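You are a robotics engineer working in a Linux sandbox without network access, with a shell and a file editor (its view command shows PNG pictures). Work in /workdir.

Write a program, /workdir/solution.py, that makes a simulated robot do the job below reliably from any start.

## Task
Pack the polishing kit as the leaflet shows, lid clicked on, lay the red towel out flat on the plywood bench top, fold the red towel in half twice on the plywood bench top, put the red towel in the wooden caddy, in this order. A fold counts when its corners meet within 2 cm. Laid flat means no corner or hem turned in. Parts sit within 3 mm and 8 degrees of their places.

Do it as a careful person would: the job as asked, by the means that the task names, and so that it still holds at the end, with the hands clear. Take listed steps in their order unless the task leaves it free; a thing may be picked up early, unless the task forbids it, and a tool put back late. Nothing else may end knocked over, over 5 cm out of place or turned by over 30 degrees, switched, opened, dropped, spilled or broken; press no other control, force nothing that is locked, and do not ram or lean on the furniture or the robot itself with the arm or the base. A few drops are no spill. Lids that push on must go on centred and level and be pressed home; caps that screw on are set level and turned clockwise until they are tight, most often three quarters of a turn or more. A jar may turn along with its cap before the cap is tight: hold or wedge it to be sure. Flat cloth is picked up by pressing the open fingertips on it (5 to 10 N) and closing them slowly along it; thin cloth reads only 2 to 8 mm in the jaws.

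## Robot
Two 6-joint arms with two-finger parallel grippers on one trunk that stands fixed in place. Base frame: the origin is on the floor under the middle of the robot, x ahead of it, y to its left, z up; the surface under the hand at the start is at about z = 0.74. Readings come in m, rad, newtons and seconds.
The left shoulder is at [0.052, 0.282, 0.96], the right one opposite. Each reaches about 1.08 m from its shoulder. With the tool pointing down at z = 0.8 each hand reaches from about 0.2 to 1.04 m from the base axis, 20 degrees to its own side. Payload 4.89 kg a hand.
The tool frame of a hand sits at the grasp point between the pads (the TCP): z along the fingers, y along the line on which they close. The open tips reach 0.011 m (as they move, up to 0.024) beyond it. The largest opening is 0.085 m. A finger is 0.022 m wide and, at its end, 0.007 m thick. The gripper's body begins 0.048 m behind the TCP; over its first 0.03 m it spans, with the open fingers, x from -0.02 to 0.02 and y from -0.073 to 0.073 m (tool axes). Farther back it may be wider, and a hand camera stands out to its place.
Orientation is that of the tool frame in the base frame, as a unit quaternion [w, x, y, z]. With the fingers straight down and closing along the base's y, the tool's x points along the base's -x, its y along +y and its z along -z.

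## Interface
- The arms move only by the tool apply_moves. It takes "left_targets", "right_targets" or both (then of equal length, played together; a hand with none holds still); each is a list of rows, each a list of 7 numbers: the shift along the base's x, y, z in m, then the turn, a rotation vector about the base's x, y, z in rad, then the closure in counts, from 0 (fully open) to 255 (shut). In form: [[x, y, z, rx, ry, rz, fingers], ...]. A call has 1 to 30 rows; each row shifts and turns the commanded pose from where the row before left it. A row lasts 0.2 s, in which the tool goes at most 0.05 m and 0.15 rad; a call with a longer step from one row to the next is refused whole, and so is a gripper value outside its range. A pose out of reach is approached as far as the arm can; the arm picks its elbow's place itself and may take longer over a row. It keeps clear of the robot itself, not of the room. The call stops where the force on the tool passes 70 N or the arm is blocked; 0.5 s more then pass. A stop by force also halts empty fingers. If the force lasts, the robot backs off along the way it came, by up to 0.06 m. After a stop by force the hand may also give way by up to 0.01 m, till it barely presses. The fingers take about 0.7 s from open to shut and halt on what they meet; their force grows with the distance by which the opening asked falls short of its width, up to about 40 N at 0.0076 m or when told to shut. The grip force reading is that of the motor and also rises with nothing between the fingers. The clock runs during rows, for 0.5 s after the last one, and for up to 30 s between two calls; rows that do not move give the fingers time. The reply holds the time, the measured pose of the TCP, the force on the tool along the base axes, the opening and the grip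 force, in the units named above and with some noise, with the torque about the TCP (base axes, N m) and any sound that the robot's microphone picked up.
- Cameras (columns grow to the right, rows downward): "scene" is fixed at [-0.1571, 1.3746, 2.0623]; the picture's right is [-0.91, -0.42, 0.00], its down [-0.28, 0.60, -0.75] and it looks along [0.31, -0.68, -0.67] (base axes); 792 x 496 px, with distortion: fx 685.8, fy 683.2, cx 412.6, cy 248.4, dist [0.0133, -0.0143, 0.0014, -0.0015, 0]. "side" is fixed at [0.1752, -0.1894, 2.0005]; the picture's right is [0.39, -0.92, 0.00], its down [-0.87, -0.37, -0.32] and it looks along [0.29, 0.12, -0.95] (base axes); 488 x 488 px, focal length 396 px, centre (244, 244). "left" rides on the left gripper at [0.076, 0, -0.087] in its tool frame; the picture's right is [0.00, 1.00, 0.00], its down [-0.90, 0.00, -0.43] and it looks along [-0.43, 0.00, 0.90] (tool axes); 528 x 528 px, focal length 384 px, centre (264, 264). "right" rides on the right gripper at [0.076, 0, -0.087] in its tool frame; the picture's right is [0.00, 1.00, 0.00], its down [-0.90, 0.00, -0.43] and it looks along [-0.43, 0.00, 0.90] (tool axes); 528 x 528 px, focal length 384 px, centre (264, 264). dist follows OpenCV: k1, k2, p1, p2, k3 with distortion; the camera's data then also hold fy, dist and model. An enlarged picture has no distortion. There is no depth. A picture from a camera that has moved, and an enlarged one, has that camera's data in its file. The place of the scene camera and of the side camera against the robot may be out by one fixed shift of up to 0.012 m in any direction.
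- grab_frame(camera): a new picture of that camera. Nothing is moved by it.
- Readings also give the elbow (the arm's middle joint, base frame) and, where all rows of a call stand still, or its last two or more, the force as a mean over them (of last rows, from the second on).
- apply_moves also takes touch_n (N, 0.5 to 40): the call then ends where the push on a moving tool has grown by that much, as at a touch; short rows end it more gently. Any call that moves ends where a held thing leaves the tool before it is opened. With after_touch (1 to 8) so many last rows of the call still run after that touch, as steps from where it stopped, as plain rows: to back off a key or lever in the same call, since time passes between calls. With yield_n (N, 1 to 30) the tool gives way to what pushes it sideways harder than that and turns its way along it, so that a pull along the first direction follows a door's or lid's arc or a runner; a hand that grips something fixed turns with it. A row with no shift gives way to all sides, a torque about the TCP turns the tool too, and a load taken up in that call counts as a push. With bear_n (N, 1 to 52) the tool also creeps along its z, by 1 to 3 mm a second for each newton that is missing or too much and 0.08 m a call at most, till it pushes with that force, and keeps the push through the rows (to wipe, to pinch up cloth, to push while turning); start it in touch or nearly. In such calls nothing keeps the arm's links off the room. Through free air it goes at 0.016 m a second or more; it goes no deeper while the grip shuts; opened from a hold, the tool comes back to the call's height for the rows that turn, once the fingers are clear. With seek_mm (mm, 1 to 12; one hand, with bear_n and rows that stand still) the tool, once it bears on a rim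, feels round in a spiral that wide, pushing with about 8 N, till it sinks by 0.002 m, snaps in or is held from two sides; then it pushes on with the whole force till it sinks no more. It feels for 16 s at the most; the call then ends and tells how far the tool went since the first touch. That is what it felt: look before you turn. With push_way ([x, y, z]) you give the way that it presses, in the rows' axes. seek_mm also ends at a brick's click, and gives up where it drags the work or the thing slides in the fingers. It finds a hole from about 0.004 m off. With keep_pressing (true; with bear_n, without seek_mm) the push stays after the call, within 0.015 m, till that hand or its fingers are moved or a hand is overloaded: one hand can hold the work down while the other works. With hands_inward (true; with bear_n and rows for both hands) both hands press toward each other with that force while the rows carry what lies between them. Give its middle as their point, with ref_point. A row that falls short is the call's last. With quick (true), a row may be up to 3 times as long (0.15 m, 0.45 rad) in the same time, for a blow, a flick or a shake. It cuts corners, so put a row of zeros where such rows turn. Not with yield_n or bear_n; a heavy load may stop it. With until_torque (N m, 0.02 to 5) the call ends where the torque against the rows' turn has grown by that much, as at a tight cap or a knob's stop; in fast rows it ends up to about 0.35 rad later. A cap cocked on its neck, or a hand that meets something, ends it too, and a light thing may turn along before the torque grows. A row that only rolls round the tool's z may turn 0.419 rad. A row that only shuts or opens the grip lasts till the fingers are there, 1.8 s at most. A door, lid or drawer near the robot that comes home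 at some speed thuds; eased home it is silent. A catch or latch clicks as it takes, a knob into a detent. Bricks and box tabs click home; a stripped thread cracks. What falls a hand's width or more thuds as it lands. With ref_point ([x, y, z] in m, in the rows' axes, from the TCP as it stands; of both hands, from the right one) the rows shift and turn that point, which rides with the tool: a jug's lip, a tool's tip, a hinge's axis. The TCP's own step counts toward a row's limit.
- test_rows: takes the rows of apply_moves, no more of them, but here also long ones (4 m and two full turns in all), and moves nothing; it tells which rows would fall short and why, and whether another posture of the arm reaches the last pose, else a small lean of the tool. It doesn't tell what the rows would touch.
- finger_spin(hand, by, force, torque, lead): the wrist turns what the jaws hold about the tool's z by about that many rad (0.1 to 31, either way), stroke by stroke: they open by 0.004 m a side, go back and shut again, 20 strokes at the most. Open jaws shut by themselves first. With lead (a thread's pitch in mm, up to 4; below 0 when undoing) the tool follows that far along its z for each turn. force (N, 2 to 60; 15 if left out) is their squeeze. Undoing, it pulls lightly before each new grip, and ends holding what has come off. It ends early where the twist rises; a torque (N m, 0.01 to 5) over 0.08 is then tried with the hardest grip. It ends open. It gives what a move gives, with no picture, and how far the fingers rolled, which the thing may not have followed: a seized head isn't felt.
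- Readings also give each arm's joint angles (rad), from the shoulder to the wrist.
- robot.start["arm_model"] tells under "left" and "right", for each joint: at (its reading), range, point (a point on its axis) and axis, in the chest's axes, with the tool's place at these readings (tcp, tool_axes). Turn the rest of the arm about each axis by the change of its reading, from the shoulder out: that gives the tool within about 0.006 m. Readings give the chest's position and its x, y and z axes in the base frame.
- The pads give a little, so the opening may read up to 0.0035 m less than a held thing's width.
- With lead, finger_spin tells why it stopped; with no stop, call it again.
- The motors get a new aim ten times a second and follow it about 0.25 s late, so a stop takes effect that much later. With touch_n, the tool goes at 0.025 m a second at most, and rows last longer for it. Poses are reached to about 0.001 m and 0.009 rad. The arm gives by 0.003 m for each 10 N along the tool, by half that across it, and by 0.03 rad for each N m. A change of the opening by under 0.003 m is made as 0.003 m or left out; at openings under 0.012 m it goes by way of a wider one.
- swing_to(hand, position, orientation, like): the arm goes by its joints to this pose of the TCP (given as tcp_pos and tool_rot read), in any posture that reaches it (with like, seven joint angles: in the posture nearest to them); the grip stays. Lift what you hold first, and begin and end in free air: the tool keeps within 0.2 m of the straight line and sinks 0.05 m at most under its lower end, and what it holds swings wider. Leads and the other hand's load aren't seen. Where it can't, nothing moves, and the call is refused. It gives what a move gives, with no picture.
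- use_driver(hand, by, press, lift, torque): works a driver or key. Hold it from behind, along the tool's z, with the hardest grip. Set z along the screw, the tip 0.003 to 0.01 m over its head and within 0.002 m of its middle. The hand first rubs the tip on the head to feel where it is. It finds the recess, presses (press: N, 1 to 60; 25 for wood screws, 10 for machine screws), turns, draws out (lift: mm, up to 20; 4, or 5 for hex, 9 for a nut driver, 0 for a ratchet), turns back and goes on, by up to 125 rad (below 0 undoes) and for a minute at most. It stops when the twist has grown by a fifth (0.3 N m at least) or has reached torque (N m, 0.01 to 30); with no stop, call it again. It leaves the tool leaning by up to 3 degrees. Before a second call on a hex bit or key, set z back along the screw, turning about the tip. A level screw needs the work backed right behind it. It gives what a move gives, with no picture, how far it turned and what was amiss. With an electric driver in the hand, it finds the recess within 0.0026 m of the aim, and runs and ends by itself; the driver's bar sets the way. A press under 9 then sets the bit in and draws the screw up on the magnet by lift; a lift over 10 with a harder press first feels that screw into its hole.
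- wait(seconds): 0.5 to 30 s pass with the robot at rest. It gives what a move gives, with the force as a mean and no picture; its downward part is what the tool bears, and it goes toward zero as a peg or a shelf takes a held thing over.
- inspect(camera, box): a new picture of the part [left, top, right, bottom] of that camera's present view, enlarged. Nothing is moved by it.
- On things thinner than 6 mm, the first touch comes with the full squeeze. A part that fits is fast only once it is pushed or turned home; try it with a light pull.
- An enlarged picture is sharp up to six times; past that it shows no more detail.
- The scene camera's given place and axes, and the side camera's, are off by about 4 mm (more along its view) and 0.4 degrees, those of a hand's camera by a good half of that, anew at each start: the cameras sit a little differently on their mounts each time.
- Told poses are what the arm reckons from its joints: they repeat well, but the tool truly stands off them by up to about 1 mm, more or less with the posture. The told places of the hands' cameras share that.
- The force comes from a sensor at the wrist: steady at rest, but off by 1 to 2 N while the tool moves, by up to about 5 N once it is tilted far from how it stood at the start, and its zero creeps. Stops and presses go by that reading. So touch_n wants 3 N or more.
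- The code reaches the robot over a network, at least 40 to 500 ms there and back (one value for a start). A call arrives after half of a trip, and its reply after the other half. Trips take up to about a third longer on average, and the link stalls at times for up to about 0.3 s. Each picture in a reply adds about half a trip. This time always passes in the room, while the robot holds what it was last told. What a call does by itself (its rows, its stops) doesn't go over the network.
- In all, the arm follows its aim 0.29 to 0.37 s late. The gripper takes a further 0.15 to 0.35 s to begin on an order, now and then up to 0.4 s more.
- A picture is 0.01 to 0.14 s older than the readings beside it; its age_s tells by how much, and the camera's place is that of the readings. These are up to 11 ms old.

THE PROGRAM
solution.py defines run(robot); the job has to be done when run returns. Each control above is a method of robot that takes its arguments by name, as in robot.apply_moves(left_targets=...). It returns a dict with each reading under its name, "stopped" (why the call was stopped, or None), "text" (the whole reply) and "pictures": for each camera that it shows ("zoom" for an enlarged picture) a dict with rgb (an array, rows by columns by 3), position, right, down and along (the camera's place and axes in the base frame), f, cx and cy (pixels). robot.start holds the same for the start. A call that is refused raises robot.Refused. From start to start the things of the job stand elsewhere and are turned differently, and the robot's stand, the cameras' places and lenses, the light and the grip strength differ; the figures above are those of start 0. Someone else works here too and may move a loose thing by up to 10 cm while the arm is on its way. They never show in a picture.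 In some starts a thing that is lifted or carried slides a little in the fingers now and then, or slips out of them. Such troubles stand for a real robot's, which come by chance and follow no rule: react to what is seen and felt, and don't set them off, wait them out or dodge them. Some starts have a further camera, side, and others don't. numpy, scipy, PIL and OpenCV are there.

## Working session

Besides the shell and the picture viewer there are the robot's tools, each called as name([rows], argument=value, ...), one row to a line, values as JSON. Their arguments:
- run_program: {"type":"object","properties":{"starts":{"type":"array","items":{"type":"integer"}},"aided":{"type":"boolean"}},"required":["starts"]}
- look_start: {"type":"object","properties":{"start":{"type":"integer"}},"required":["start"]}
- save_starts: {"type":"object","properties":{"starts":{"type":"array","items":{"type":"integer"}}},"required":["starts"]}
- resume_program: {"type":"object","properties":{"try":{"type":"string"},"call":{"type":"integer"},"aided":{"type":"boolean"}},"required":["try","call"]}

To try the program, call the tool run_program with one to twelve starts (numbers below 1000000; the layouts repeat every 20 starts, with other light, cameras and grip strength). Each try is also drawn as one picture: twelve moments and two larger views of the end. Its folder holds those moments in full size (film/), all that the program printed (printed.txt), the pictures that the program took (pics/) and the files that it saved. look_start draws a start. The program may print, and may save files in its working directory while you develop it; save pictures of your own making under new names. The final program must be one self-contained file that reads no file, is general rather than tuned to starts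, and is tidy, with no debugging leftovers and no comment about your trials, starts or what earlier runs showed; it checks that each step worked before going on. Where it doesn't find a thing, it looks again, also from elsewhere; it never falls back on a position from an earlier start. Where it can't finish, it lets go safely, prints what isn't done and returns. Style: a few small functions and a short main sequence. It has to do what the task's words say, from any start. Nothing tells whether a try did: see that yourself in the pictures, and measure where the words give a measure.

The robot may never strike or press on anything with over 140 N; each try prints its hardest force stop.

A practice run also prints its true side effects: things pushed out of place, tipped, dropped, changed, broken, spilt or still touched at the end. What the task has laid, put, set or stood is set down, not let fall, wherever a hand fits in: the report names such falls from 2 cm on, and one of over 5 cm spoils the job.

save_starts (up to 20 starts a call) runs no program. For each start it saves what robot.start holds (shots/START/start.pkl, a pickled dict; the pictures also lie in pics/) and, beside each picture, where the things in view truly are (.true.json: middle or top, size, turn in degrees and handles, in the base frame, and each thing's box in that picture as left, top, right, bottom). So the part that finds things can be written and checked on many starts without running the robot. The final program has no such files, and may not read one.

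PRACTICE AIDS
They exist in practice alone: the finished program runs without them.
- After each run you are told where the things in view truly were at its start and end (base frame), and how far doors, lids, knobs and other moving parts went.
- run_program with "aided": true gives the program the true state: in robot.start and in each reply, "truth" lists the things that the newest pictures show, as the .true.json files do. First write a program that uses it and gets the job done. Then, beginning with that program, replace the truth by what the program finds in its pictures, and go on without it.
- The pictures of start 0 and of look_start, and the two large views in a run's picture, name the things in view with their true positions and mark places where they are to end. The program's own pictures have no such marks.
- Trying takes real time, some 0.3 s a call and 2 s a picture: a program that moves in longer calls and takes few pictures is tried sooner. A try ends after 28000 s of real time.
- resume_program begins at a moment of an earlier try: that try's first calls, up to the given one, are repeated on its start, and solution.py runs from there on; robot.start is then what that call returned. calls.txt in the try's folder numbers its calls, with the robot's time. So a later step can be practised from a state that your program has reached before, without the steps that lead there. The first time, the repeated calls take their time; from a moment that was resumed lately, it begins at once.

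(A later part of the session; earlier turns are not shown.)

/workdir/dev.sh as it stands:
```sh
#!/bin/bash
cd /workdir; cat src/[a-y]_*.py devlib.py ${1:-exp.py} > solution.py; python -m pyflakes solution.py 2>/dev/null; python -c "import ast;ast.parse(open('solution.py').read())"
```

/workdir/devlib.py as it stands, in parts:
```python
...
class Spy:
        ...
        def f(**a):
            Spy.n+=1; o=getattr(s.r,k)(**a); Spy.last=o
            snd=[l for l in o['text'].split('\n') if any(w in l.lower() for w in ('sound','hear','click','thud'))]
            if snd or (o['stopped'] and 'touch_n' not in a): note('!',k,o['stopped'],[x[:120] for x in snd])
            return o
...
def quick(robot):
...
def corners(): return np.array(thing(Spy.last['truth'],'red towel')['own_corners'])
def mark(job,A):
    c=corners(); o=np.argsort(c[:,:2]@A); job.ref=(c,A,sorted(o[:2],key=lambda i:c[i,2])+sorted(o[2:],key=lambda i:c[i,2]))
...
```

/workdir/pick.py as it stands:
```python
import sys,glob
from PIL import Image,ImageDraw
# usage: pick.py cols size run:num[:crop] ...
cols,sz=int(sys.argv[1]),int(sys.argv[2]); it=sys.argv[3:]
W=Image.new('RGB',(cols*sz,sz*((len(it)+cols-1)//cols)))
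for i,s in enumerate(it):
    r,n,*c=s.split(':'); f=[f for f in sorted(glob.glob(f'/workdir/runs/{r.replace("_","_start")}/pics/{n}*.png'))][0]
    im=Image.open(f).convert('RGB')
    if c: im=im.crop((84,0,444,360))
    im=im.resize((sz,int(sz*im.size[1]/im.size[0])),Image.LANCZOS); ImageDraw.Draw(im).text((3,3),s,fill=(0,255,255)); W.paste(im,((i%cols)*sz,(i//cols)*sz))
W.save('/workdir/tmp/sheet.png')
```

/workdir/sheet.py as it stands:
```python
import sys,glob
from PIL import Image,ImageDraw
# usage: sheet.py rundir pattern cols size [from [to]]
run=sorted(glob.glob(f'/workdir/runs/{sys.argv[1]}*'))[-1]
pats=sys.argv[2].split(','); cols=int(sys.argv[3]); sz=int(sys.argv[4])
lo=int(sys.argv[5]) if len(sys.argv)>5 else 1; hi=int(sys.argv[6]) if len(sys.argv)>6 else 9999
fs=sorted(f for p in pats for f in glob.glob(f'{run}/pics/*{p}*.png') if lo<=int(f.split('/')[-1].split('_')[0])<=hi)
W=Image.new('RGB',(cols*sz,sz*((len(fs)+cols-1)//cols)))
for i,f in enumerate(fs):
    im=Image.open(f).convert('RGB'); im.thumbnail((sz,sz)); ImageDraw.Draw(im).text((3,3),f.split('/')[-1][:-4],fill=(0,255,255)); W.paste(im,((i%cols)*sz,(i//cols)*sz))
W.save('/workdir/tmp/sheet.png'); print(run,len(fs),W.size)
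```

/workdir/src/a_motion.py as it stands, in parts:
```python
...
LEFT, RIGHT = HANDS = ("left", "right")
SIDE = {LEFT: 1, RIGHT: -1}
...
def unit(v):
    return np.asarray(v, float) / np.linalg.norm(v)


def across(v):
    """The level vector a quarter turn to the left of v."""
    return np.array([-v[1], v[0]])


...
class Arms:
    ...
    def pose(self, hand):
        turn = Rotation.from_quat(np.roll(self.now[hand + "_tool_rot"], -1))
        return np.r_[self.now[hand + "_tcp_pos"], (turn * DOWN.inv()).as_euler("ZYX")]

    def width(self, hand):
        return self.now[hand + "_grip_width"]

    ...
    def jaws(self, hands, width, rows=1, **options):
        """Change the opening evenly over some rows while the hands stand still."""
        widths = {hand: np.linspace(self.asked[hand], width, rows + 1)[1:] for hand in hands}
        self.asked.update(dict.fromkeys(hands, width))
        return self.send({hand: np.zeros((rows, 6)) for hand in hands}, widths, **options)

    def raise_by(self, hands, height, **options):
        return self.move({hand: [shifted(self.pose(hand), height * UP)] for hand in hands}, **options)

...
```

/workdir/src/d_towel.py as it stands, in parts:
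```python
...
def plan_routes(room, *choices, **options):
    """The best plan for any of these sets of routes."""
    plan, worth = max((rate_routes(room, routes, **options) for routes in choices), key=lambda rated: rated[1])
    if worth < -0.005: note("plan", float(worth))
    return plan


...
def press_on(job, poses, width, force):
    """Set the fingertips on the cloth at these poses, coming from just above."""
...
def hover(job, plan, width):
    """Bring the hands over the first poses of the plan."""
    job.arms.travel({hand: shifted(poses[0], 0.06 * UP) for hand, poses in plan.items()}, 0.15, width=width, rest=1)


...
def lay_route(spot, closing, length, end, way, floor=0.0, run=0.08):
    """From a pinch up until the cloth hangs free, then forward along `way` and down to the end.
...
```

```bash
cd /workdir
cat > exp.py <<'EOF'
W,F,INSET=0.07,12,0.018
def run(robot):
    job=quick(robot); room=job.room; arms=job.arms
    c=corners()[:,:2]; A=unit(c[0]+c[3]-c[1]-c[2]); B=across(A); m=c.mean(0)+0.08*B
    mark(job,A); L=0.163-W/2+0.012; half=0.081-INSET
    plan=plan_routes(room,{h:lay_route(m+SIDE[h]*half*B,A,L,m-0.15*A+SIDE[h]*half*B,-A,0.003) for h in HANDS})
    def see(tag):
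        job.robot.inspect(camera='right',box=[164,250,364,450]); p=arms.pose(RIGHT)[:3]; d=(corners()-[*p[:2],p[2]-0.024])[[1,2,0,3]]*1000
        print(tag,'w',round(arms.width(RIGHT)*1000,1),'A',(d[:,:2]@A).round(),'B',(d[:,:2]@B).round(),'z',d[:,2].round())
    hover(job,plan,W); press_on(job,{h:p[0] for h,p in plan.items()},W,F); see('on')
    for w in (0.05,0.03,0.015,0):
        arms.jaws(HANDS,w,rows=4,bear_n=F,push_way=[0,0,-1]); see('w')
    for dz in (0.005,0.025,0.05,0.075):
        arms.raise_by(HANDS,dz,step=0.02); see('up')
    job.robot.wait(seconds=5); see('wait')
EOF
./dev.sh
```

```text
(no output)
```

resume_program(try="028_start1", call=50, aided=true)

```text
start 1: the program ran to its end; ended at 183 s after 23 calls; force stops 0; side effects: shop towel is still touched; picture: runs/029_start1/film.png
truly, at the start (base frame, m): wooden caddy middle [0.749, -0.358, 0.755], turned -2.0 degrees; wax tin middle [0.777, -0.127, 0.755], turned -88.0 degrees; round waxing brush middle [0.739, -0.043, 0.776], turned 24.0 degrees; phial of polish middle [0.561, -0.261, 0.776], turned -47.0 degrees; carnauba stick middle [0.521, -0.15, 0.765], turned 50.0 degrees; tin lid middle [0.668, -0.132, 0.745], turned -139.0 degrees; red towel middle [0.634, 0.195, 0.744], its own corners [[0.594, 0.167, 0.742], [0.493, 0.013, 0.741], [0.634, 0.237, 0.742], [0.787, 0.369, 0.741]], 68% lying open; plywood bench top top [0.79, -0.035, 0.74], turned -90.0 degrees; wooden caddy top [0.748, -0.395, 0.745], turned -2.0 degrees
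truly, at the end (base frame, m): wooden caddy middle [0.749, -0.358, 0.755], turned -2.0 degrees; wax tin middle [0.777, -0.127, 0.755], turned -88.0 degrees; round waxing brush middle [0.739, -0.043, 0.776], turned 24.0 degrees; phial of polish middle [0.561, -0.261, 0.776], turned -47.0 degrees; carnauba stick middle [0.521, -0.15, 0.765], turned 50.0 degrees; tin lid middle [0.668, -0.132, 0.745], turned -139.0 degrees; red towel middle [0.663, 0.152, 0.833], its own corners [[0.696, 0.096, 0.743], [0.688, 0.085, 0.751], [0.672, 0.072, 0.754], [0.708, 0.09, 0.758]], 7% lying open; plywood bench top top [0.79, -0.035, 0.74], turned -90.0 degrees; wooden caddy top [0.748, -0.395, 0.745], turned -2.0 degrees; leaflet middle [1.002, -0.187, 0.873], turned -87.0 degrees
on w 71.1 A [-163. -165.  166.  162.] B [-14. -19. -13. -20.] z [ 7.  9.  7. 11.]
w w 48.6 A [-152. -154.  156.  151.] B [-18. -22. -17. -22.] z [2. 4. 2. 5.]
w w 28.7 A [-142. -144.  145.  140.] B [-19. -22. -18. -24.] z [-1.  1. -1.  2.]
w w 14.3 A [-134. -137.  137.  133.] B [-20. -23. -21. -24.] z [-2.  0. -2.  2.]
w w 3.5 A [-133. -135.  137.  133.] B [-17. -18. -18. -20.] z [-2.  0. -2.  2.]
up w 3.5 A [-132. -135.  138.  133.] B [-18. -19. -18. -20.] z [-2.  0. -2.  2.]
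up w 3.5 A [-132. -133.  135.  130.] B [-16. -18. -21. -22.] z [-24. -22. -24. -20.]
up w 3.5 A [-100. -102.  101.   96.] B [-16. -17. -19. -20.] z [-75. -73. -75. -72.]
up w 3.5 A [ 7. -7. 11. 19.] B [-10. -17.  -5. -14.] z [-139. -137. -147. -132.]
wait w 3.5 A [ -2. -21.  10.  19.] B [-11. -17.  -4. -15.] z [-139. -136. -147. -132.]
```

```bash
cd /workdir && python sheet.py 029 zoom 4 380; grep -n "^5[0-3] \|^4[89] " runs/028_start1/calls.txt | cut -c1-150
```

```text
/workdir/runs/029_start1 10 (1520, 1140)
48:48 141.2 s apply_moves
49:49 145.7 s apply_moves
50:50 146.0 s grab_frame
51:51 152.4 s apply_moves
52:52 154.0 s apply_moves
53:53 156.1 s apply_moves
```

View /workdir/tmp/sheet.png

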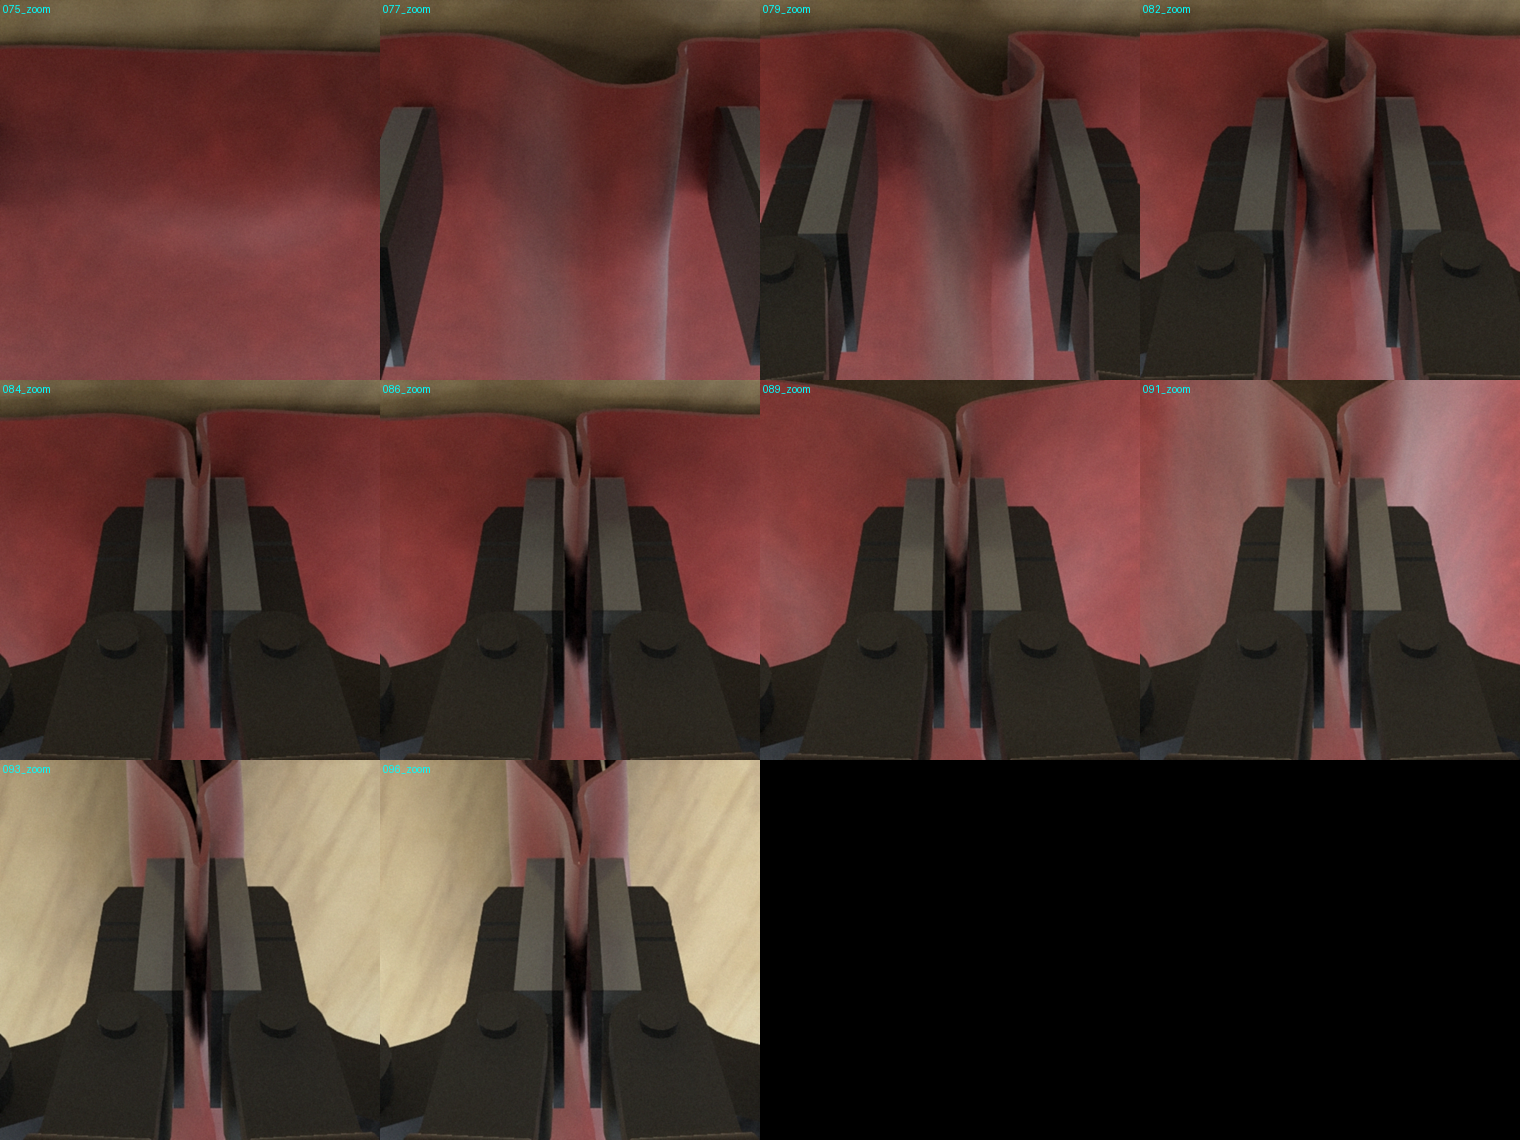

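```bash
cd /workdir && python - <<'EOF'
import glob,subprocess
it=[]
for s in (1,39,19,17):
    fs=sorted(f.split('/')[-1] for f in glob.glob(f'/workdir/runs/028_start{s}/pics/*.png'))
    z=[f for f in fs if 'zoom' in f]; l=[f for f in fs if 'left' in f][-1]; r=[f for f in fs if 'right' in f][-1]
    it+=[f'028_{s}:{l[:3]}:c',f'028_{s}:{z[-1][:3]}',f'028_{s}:{r[:3]}:c']
subprocess.run(['python','pick.py','6','260',*it])
EOF
```

```text
(no output)
```

View /workdir/tmp/sheet.png

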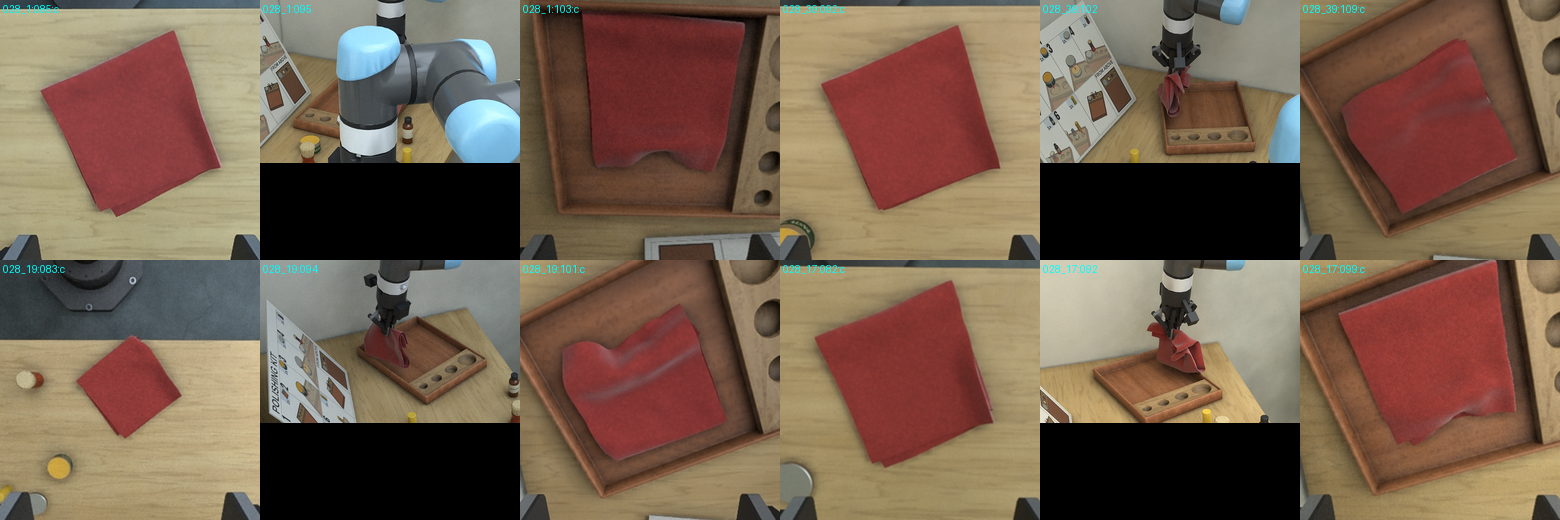

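```bash
cd /workdir; ls; wc -l src/*.py devlib.py exp.py
```

```text
dev.sh
devlib.py
exp.py
grid.py
lib0.py
pick.py
pics
py
runs
sh_log.py
sheet.py
sheets.py
shots
solution.py
src
start0
tmp
tools.py
vis.py
  242 src/a_motion.py
  236 src/b_vision.py
  357 src/c_kit.py
  237 src/d_towel.py
   68 devlib.py
   15 exp.py
 1155 total
```

```bash
cd /workdir; cat src/a_motion.py
```

```text
"""Pack the polishing kit, spread the red towel, fold it twice and lay it in the caddy.

A pose is [x, y, z, yaw, pitch, roll] of a TCP in the base frame; at zero angles the fingers point
down and close along y. Lengths are in metres, angles in radians.
"""
from dataclasses import dataclass, field
from itertools import product

import cv2
import numpy as np
from scipy import ndimage
from scipy.optimize import least_squares
from scipy.spatial.transform import Rotation

LEFT, RIGHT = HANDS = ("left", "right")
SIDE = {LEFT: 1, RIGHT: -1}
DOWN = Rotation.from_quat([0, 1, 0, 0])
UP = np.array([0.0, 0.0, 1.0])
BENCH = 0.74
OPEN = 0.085
LENS = np.array([0.076, 0.0, -0.087])       # hand camera, in the tool frame
PARKED = {LEFT: (0.36, 0.46, 1.05, 0, 0, 0), RIGHT: (0.40, -0.30, 1.05, 0, 0, 0)}


class Trouble(Exception):
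    """A step did not work."""


# ---------------------------------------------------------------- geometry

def unit(v):
    return np.asarray(v, float) / np.linalg.norm(v)


def across(v):
    """The level vector a quarter turn to the left of v."""
    return np.array([-v[1], v[0]])


def heading(angle):
    return np.array([np.cos(angle), np.sin(angle)])


def bearing(v):
    return np.arctan2(v[1], v[0])


def at(xy, height=0.0):
    """The point at this height over the bench."""
    return np.array([xy[0], xy[1], BENCH + height])


def attitude(angles):
    return Rotation.from_euler("ZYX", angles) * DOWN


def posed(point, offset, angles):
    """The pose that brings a point of the tool frame (offset) to a point of the base frame."""
    return np.r_[point - attitude(angles).apply(np.array(offset, float)), angles]


def shifted(pose, shift):
    return np.r_[pose[:3] + shift, pose[3:]]


def tip_reach(width):
    """How far the fingertips stand beyond the TCP at this opening."""
    return np.sqrt(0.0575 ** 2 - (width / 2 - 0.0055) ** 2) - 0.033


def arm_balls(hand, pose):
    """Spare reach of the arm at this pose, and balls (x, y, z, radius) that cover wrist and forearm."""
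    along = attitude(pose[3:]).apply(UP)
    shoulder = np.array([0.06, 0.42 * SIDE[hand], 0.96])
    third = pose[:3] - 0.242 * along
    span = third - shoulder
    swing = bearing(span) + SIDE[hand] * np.arcsin(min(1, 0.134 / np.hypot(*span[:2])))
    normal = np.r_[across(heading(swing)), 0]
    back = -unit(np.cross(along, normal))
    second = third + 0.1 * back
    first = second + 0.134 * SIDE[hand] * normal
    stretch = np.linalg.norm(first - shoulder)
    elbow = (shoulder + first) / 2 + np.sqrt(max(0, 0.167 - stretch ** 2 / 4)) * np.cross(unit(first - shoulder), normal)
    centres = [third, second + 0.02 * back, first + 0.015 * SIDE[hand] * normal, *np.linspace(first, elbow, 5)[1:]]
    return 0.817 - stretch, np.c_[centres, [0.06] * 7]


# ---------------------------------------------------------------- motion

class Arms:
    """Moves the hands along waypoints, always starting from where they are measured to be."""

    def __init__(self, robot):
        self.robot = robot
        self.now = robot.start
        self.clicked = False
        self.asked = {hand: OPEN if self.width(hand) > 0.08 else 0.0 for hand in HANDS}

    def pose(self, hand):
        turn = Rotation.from_quat(np.roll(self.now[hand + "_tool_rot"], -1))
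        return np.r_[self.now[hand + "_tcp_pos"], (turn * DOWN.inv()).as_euler("ZYX")]

    def width(self, hand):
        return self.now[hand + "_grip_width"]

    def force(self, hand):
        return np.array(self.now[hand + "_force"])

    def send(self, steps, widths, **options):
        """Play steps and openings for each hand; tell whether all of them ran."""
        rows = {hand + "_targets": np.c_[steps[hand], 255 * (1 - np.array(widths[hand]) / OPEN)].tolist()
                for hand in steps}
        for first in range(0, len(next(iter(rows.values()))), 30):
            chunk = {name: part[first:first + 30] for name, part in rows.items()}
            self.now = self.robot.apply_moves(**chunk, **options)
            self.clicked |= any(line.startswith("heard") and ("snap" in line or "click" in line)
                                for line in self.now["text"].splitlines())
            if self.now["stopped"]:
                return False
        return True

    def move(self, paths, step=0.04, width=None, rest=0, **options):
        """Lead the hands together through their waypoints, at most `step` a row."""
        tracks = {hand: [self.pose(hand)] for hand in paths}
        for goals in zip(*paths.values()):
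            legs = [np.array(goal, float) - tracks[hand][-1] for hand, goal in zip(paths, goals)]
            count = 1 + int(max(max(np.linalg.norm(leg[:3]) / step,
                                    np.abs(leg[3:]).sum() / min(0.14, 6 * step + 0.02)) for leg in legs))
            for hand, leg in zip(paths, legs):
                tracks[hand] += list(tracks[hand][-1] + np.outer(np.arange(1, count + 1) / count, leg))
        steps, widths = {}, {}
        for hand, track in tracks.items():
            track = np.array(track + track[-1:] * rest)
            turns = attitude(track[:, 3:])
            steps[hand] = np.c_[np.diff(track[:, :3], axis=0), (turns[1:] * turns[:-1].inv()).as_rotvec()]
            if width is not None:
                self.asked[hand] = width
            widths[hand] = [self.asked[hand]] * len(steps[hand])
        return self.send(steps, widths, **options)

    def go(self, hand, *waypoints, **options):
        return self.move({hand: waypoints}, **options)

    def settle(self, hand, pose):
        """Correct the last fraction of a millimetre; tell whether the pose is reached."""
        for _ in range(3):
            if np.linalg.norm(self.pose(hand)[:2] - pose[:2]) < 0.0004:
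                break
            self.go(hand, pose, step=0.01, rest=1)
        return np.linalg.norm(self.pose(hand)[:3] - pose[:3]) < 0.003

    def jaws(self, hands, width, rows=1, **options):
        """Change the opening evenly over some rows while the hands stand still."""
        widths = {hand: np.linspace(self.asked[hand], width, rows + 1)[1:] for hand in hands}
        self.asked.update(dict.fromkeys(hands, width))
        return self.send({hand: np.zeros((rows, 6)) for hand in hands}, widths, **options)

    def raise_by(self, hands, height, **options):
        return self.move({hand: [shifted(self.pose(hand), height * UP)] for hand in hands}, **options)

    def travel(self, goals, over=0.12, **options):
        """Rise until the TCPs are `over` the bench, cross, and come down to the goals."""
        paths = {}
        for hand, goal in goals.items():
            ends = [self.pose(hand), np.array(goal, float)]
            paths[hand] = [shifted(end, max(0, BENCH + over - end[2]) * UP) for end in ends] + ends[1:]
        return self.move(paths, **options)


# ---------------------------------------------------------------- keeping clear

CADDY_HALF = np.array([0.118, 0.155])
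CADDY_TOP, BLOCK_TOP, SOCKET_FLOOR, TRAY_FLOOR = 0.030, 0.027, 0.012, 0.005
BLOCK_EDGE, SOCKET_ROW = 0.075, 0.112       # across the caddy, from its middle


def to_caddy(caddy, xy):
    along = heading(caddy[2])
    return (xy - caddy[:2]) @ np.c_[along, across(along)]


def from_caddy(caddy, xy):
    along = heading(caddy[2])
    return caddy[:2] + np.asarray(xy) @ np.array([along, across(along)])


def hand_balls(pose, width):
    """Balls (x, y, z, radius) that cover fingers, gripper and camera; the fingertips come first."""
    half, tip = width / 2, tip_reach(width)
    balls = [(x, side * y, z, radius) for x, y, z, radius in [
        (-0.008, half + 0.004, tip - 0.004, 0.004), (0.008, half + 0.004, tip - 0.004, 0.004),
        (0, half + 0.004, tip - 0.022, 0.011), (0, half + 0.012, tip - 0.045, 0.016),
        (0, 0.05, -0.065, 0.024)] for side in (-1, 1)]
    balls = np.array(balls + [(0, 0, -0.07, 0.025), (0, 0, -0.12, 0.045), (0.085, 0, -0.1, 0.03)])
    return np.c_[pose[:3] + attitude(pose[3:]).apply(balls[:, :3]), balls[:, 3]]


@dataclass
class Room:
    """What has been seen of the surroundings."""
    front: float = 0.3                      # x of the bench's near edge
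    wall: float = -0.58                     # y of the bench's right edge, where the wall begins
    leaflet: float = 0.8                    # x of the leaflet's foot
    caddy: np.ndarray = None                # x, y, yaw
    places: dict = field(default_factory=dict)      # for each part, its foot and its axis
    towel: list = field(default_factory=list)       # points that the towel covers

    def level(self, xy):
        """The height of what a thing at this place rests on."""
        if self.caddy is None or (np.abs(local := to_caddy(self.caddy, xy[:2])) > CADDY_HALF).any():
            return 0.0
        return BLOCK_TOP if local[1] > BLOCK_EDGE else TRAY_FLOOR

    def obstacles(self, points, ignore=()):
        """For each low obstacle, the points' level distance from it and their height over it."""
        local = to_caddy(self.caddy, points[:, :2])
        outside = (np.abs(local) - CADDY_HALF).max(axis=1)
        inside = np.minimum(-outside - 0.008, BLOCK_EDGE - local[:, 1])
        found = [] if "caddy" in ignore else [(np.maximum(outside, inside), points[:, 2] - BENCH - CADDY_TOP)]
        for part, (foot, axis) in self.places.items():
            if part not in ignore:
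                along = np.clip((points[:, :2] - foot[:2]) @ axis[:2], 0, part.height)
                aside = np.linalg.norm(points[:, :2] - foot[:2] - np.outer(along, axis[:2]), axis=1)
                top = foot[2] + (part.height if axis[2] > 0.5 else part.radius)
                found.append((aside - part.radius, points[:, 2] - top))
        return found

    def clearance(self, hand, pose, width, ignore=()):
        """The least room left to hand and wrist at this pose; spare reach counts as room too."""
        spare, arm = arm_balls(hand, pose)
        balls = np.r_[hand_balls(pose, width), arm]
        x, y, z, radius = balls.T
        gaps = [y - self.wall, 0.8 * (self.leaflet - x) + 0.58 * (z - BENCH), np.where(radius > 0.02, z - BENCH, 1)]
        gaps += [np.maximum(aside, above) for aside, above in self.obstacles(balls, ignore)]
        return min(spare - 0.005, (np.array(gaps) - radius).min())

    def best_pose(self, hand, options, width, ignore=(), enough=0.02):
        """Of (pose, cost) options, the cheapest one that leaves room; and its worth."""
        worths = [min(self.clearance(hand, pose, width, ignore), enough) - cost for pose, cost in options]
        return options[int(np.argmax(worths))][0], max(worths)
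```

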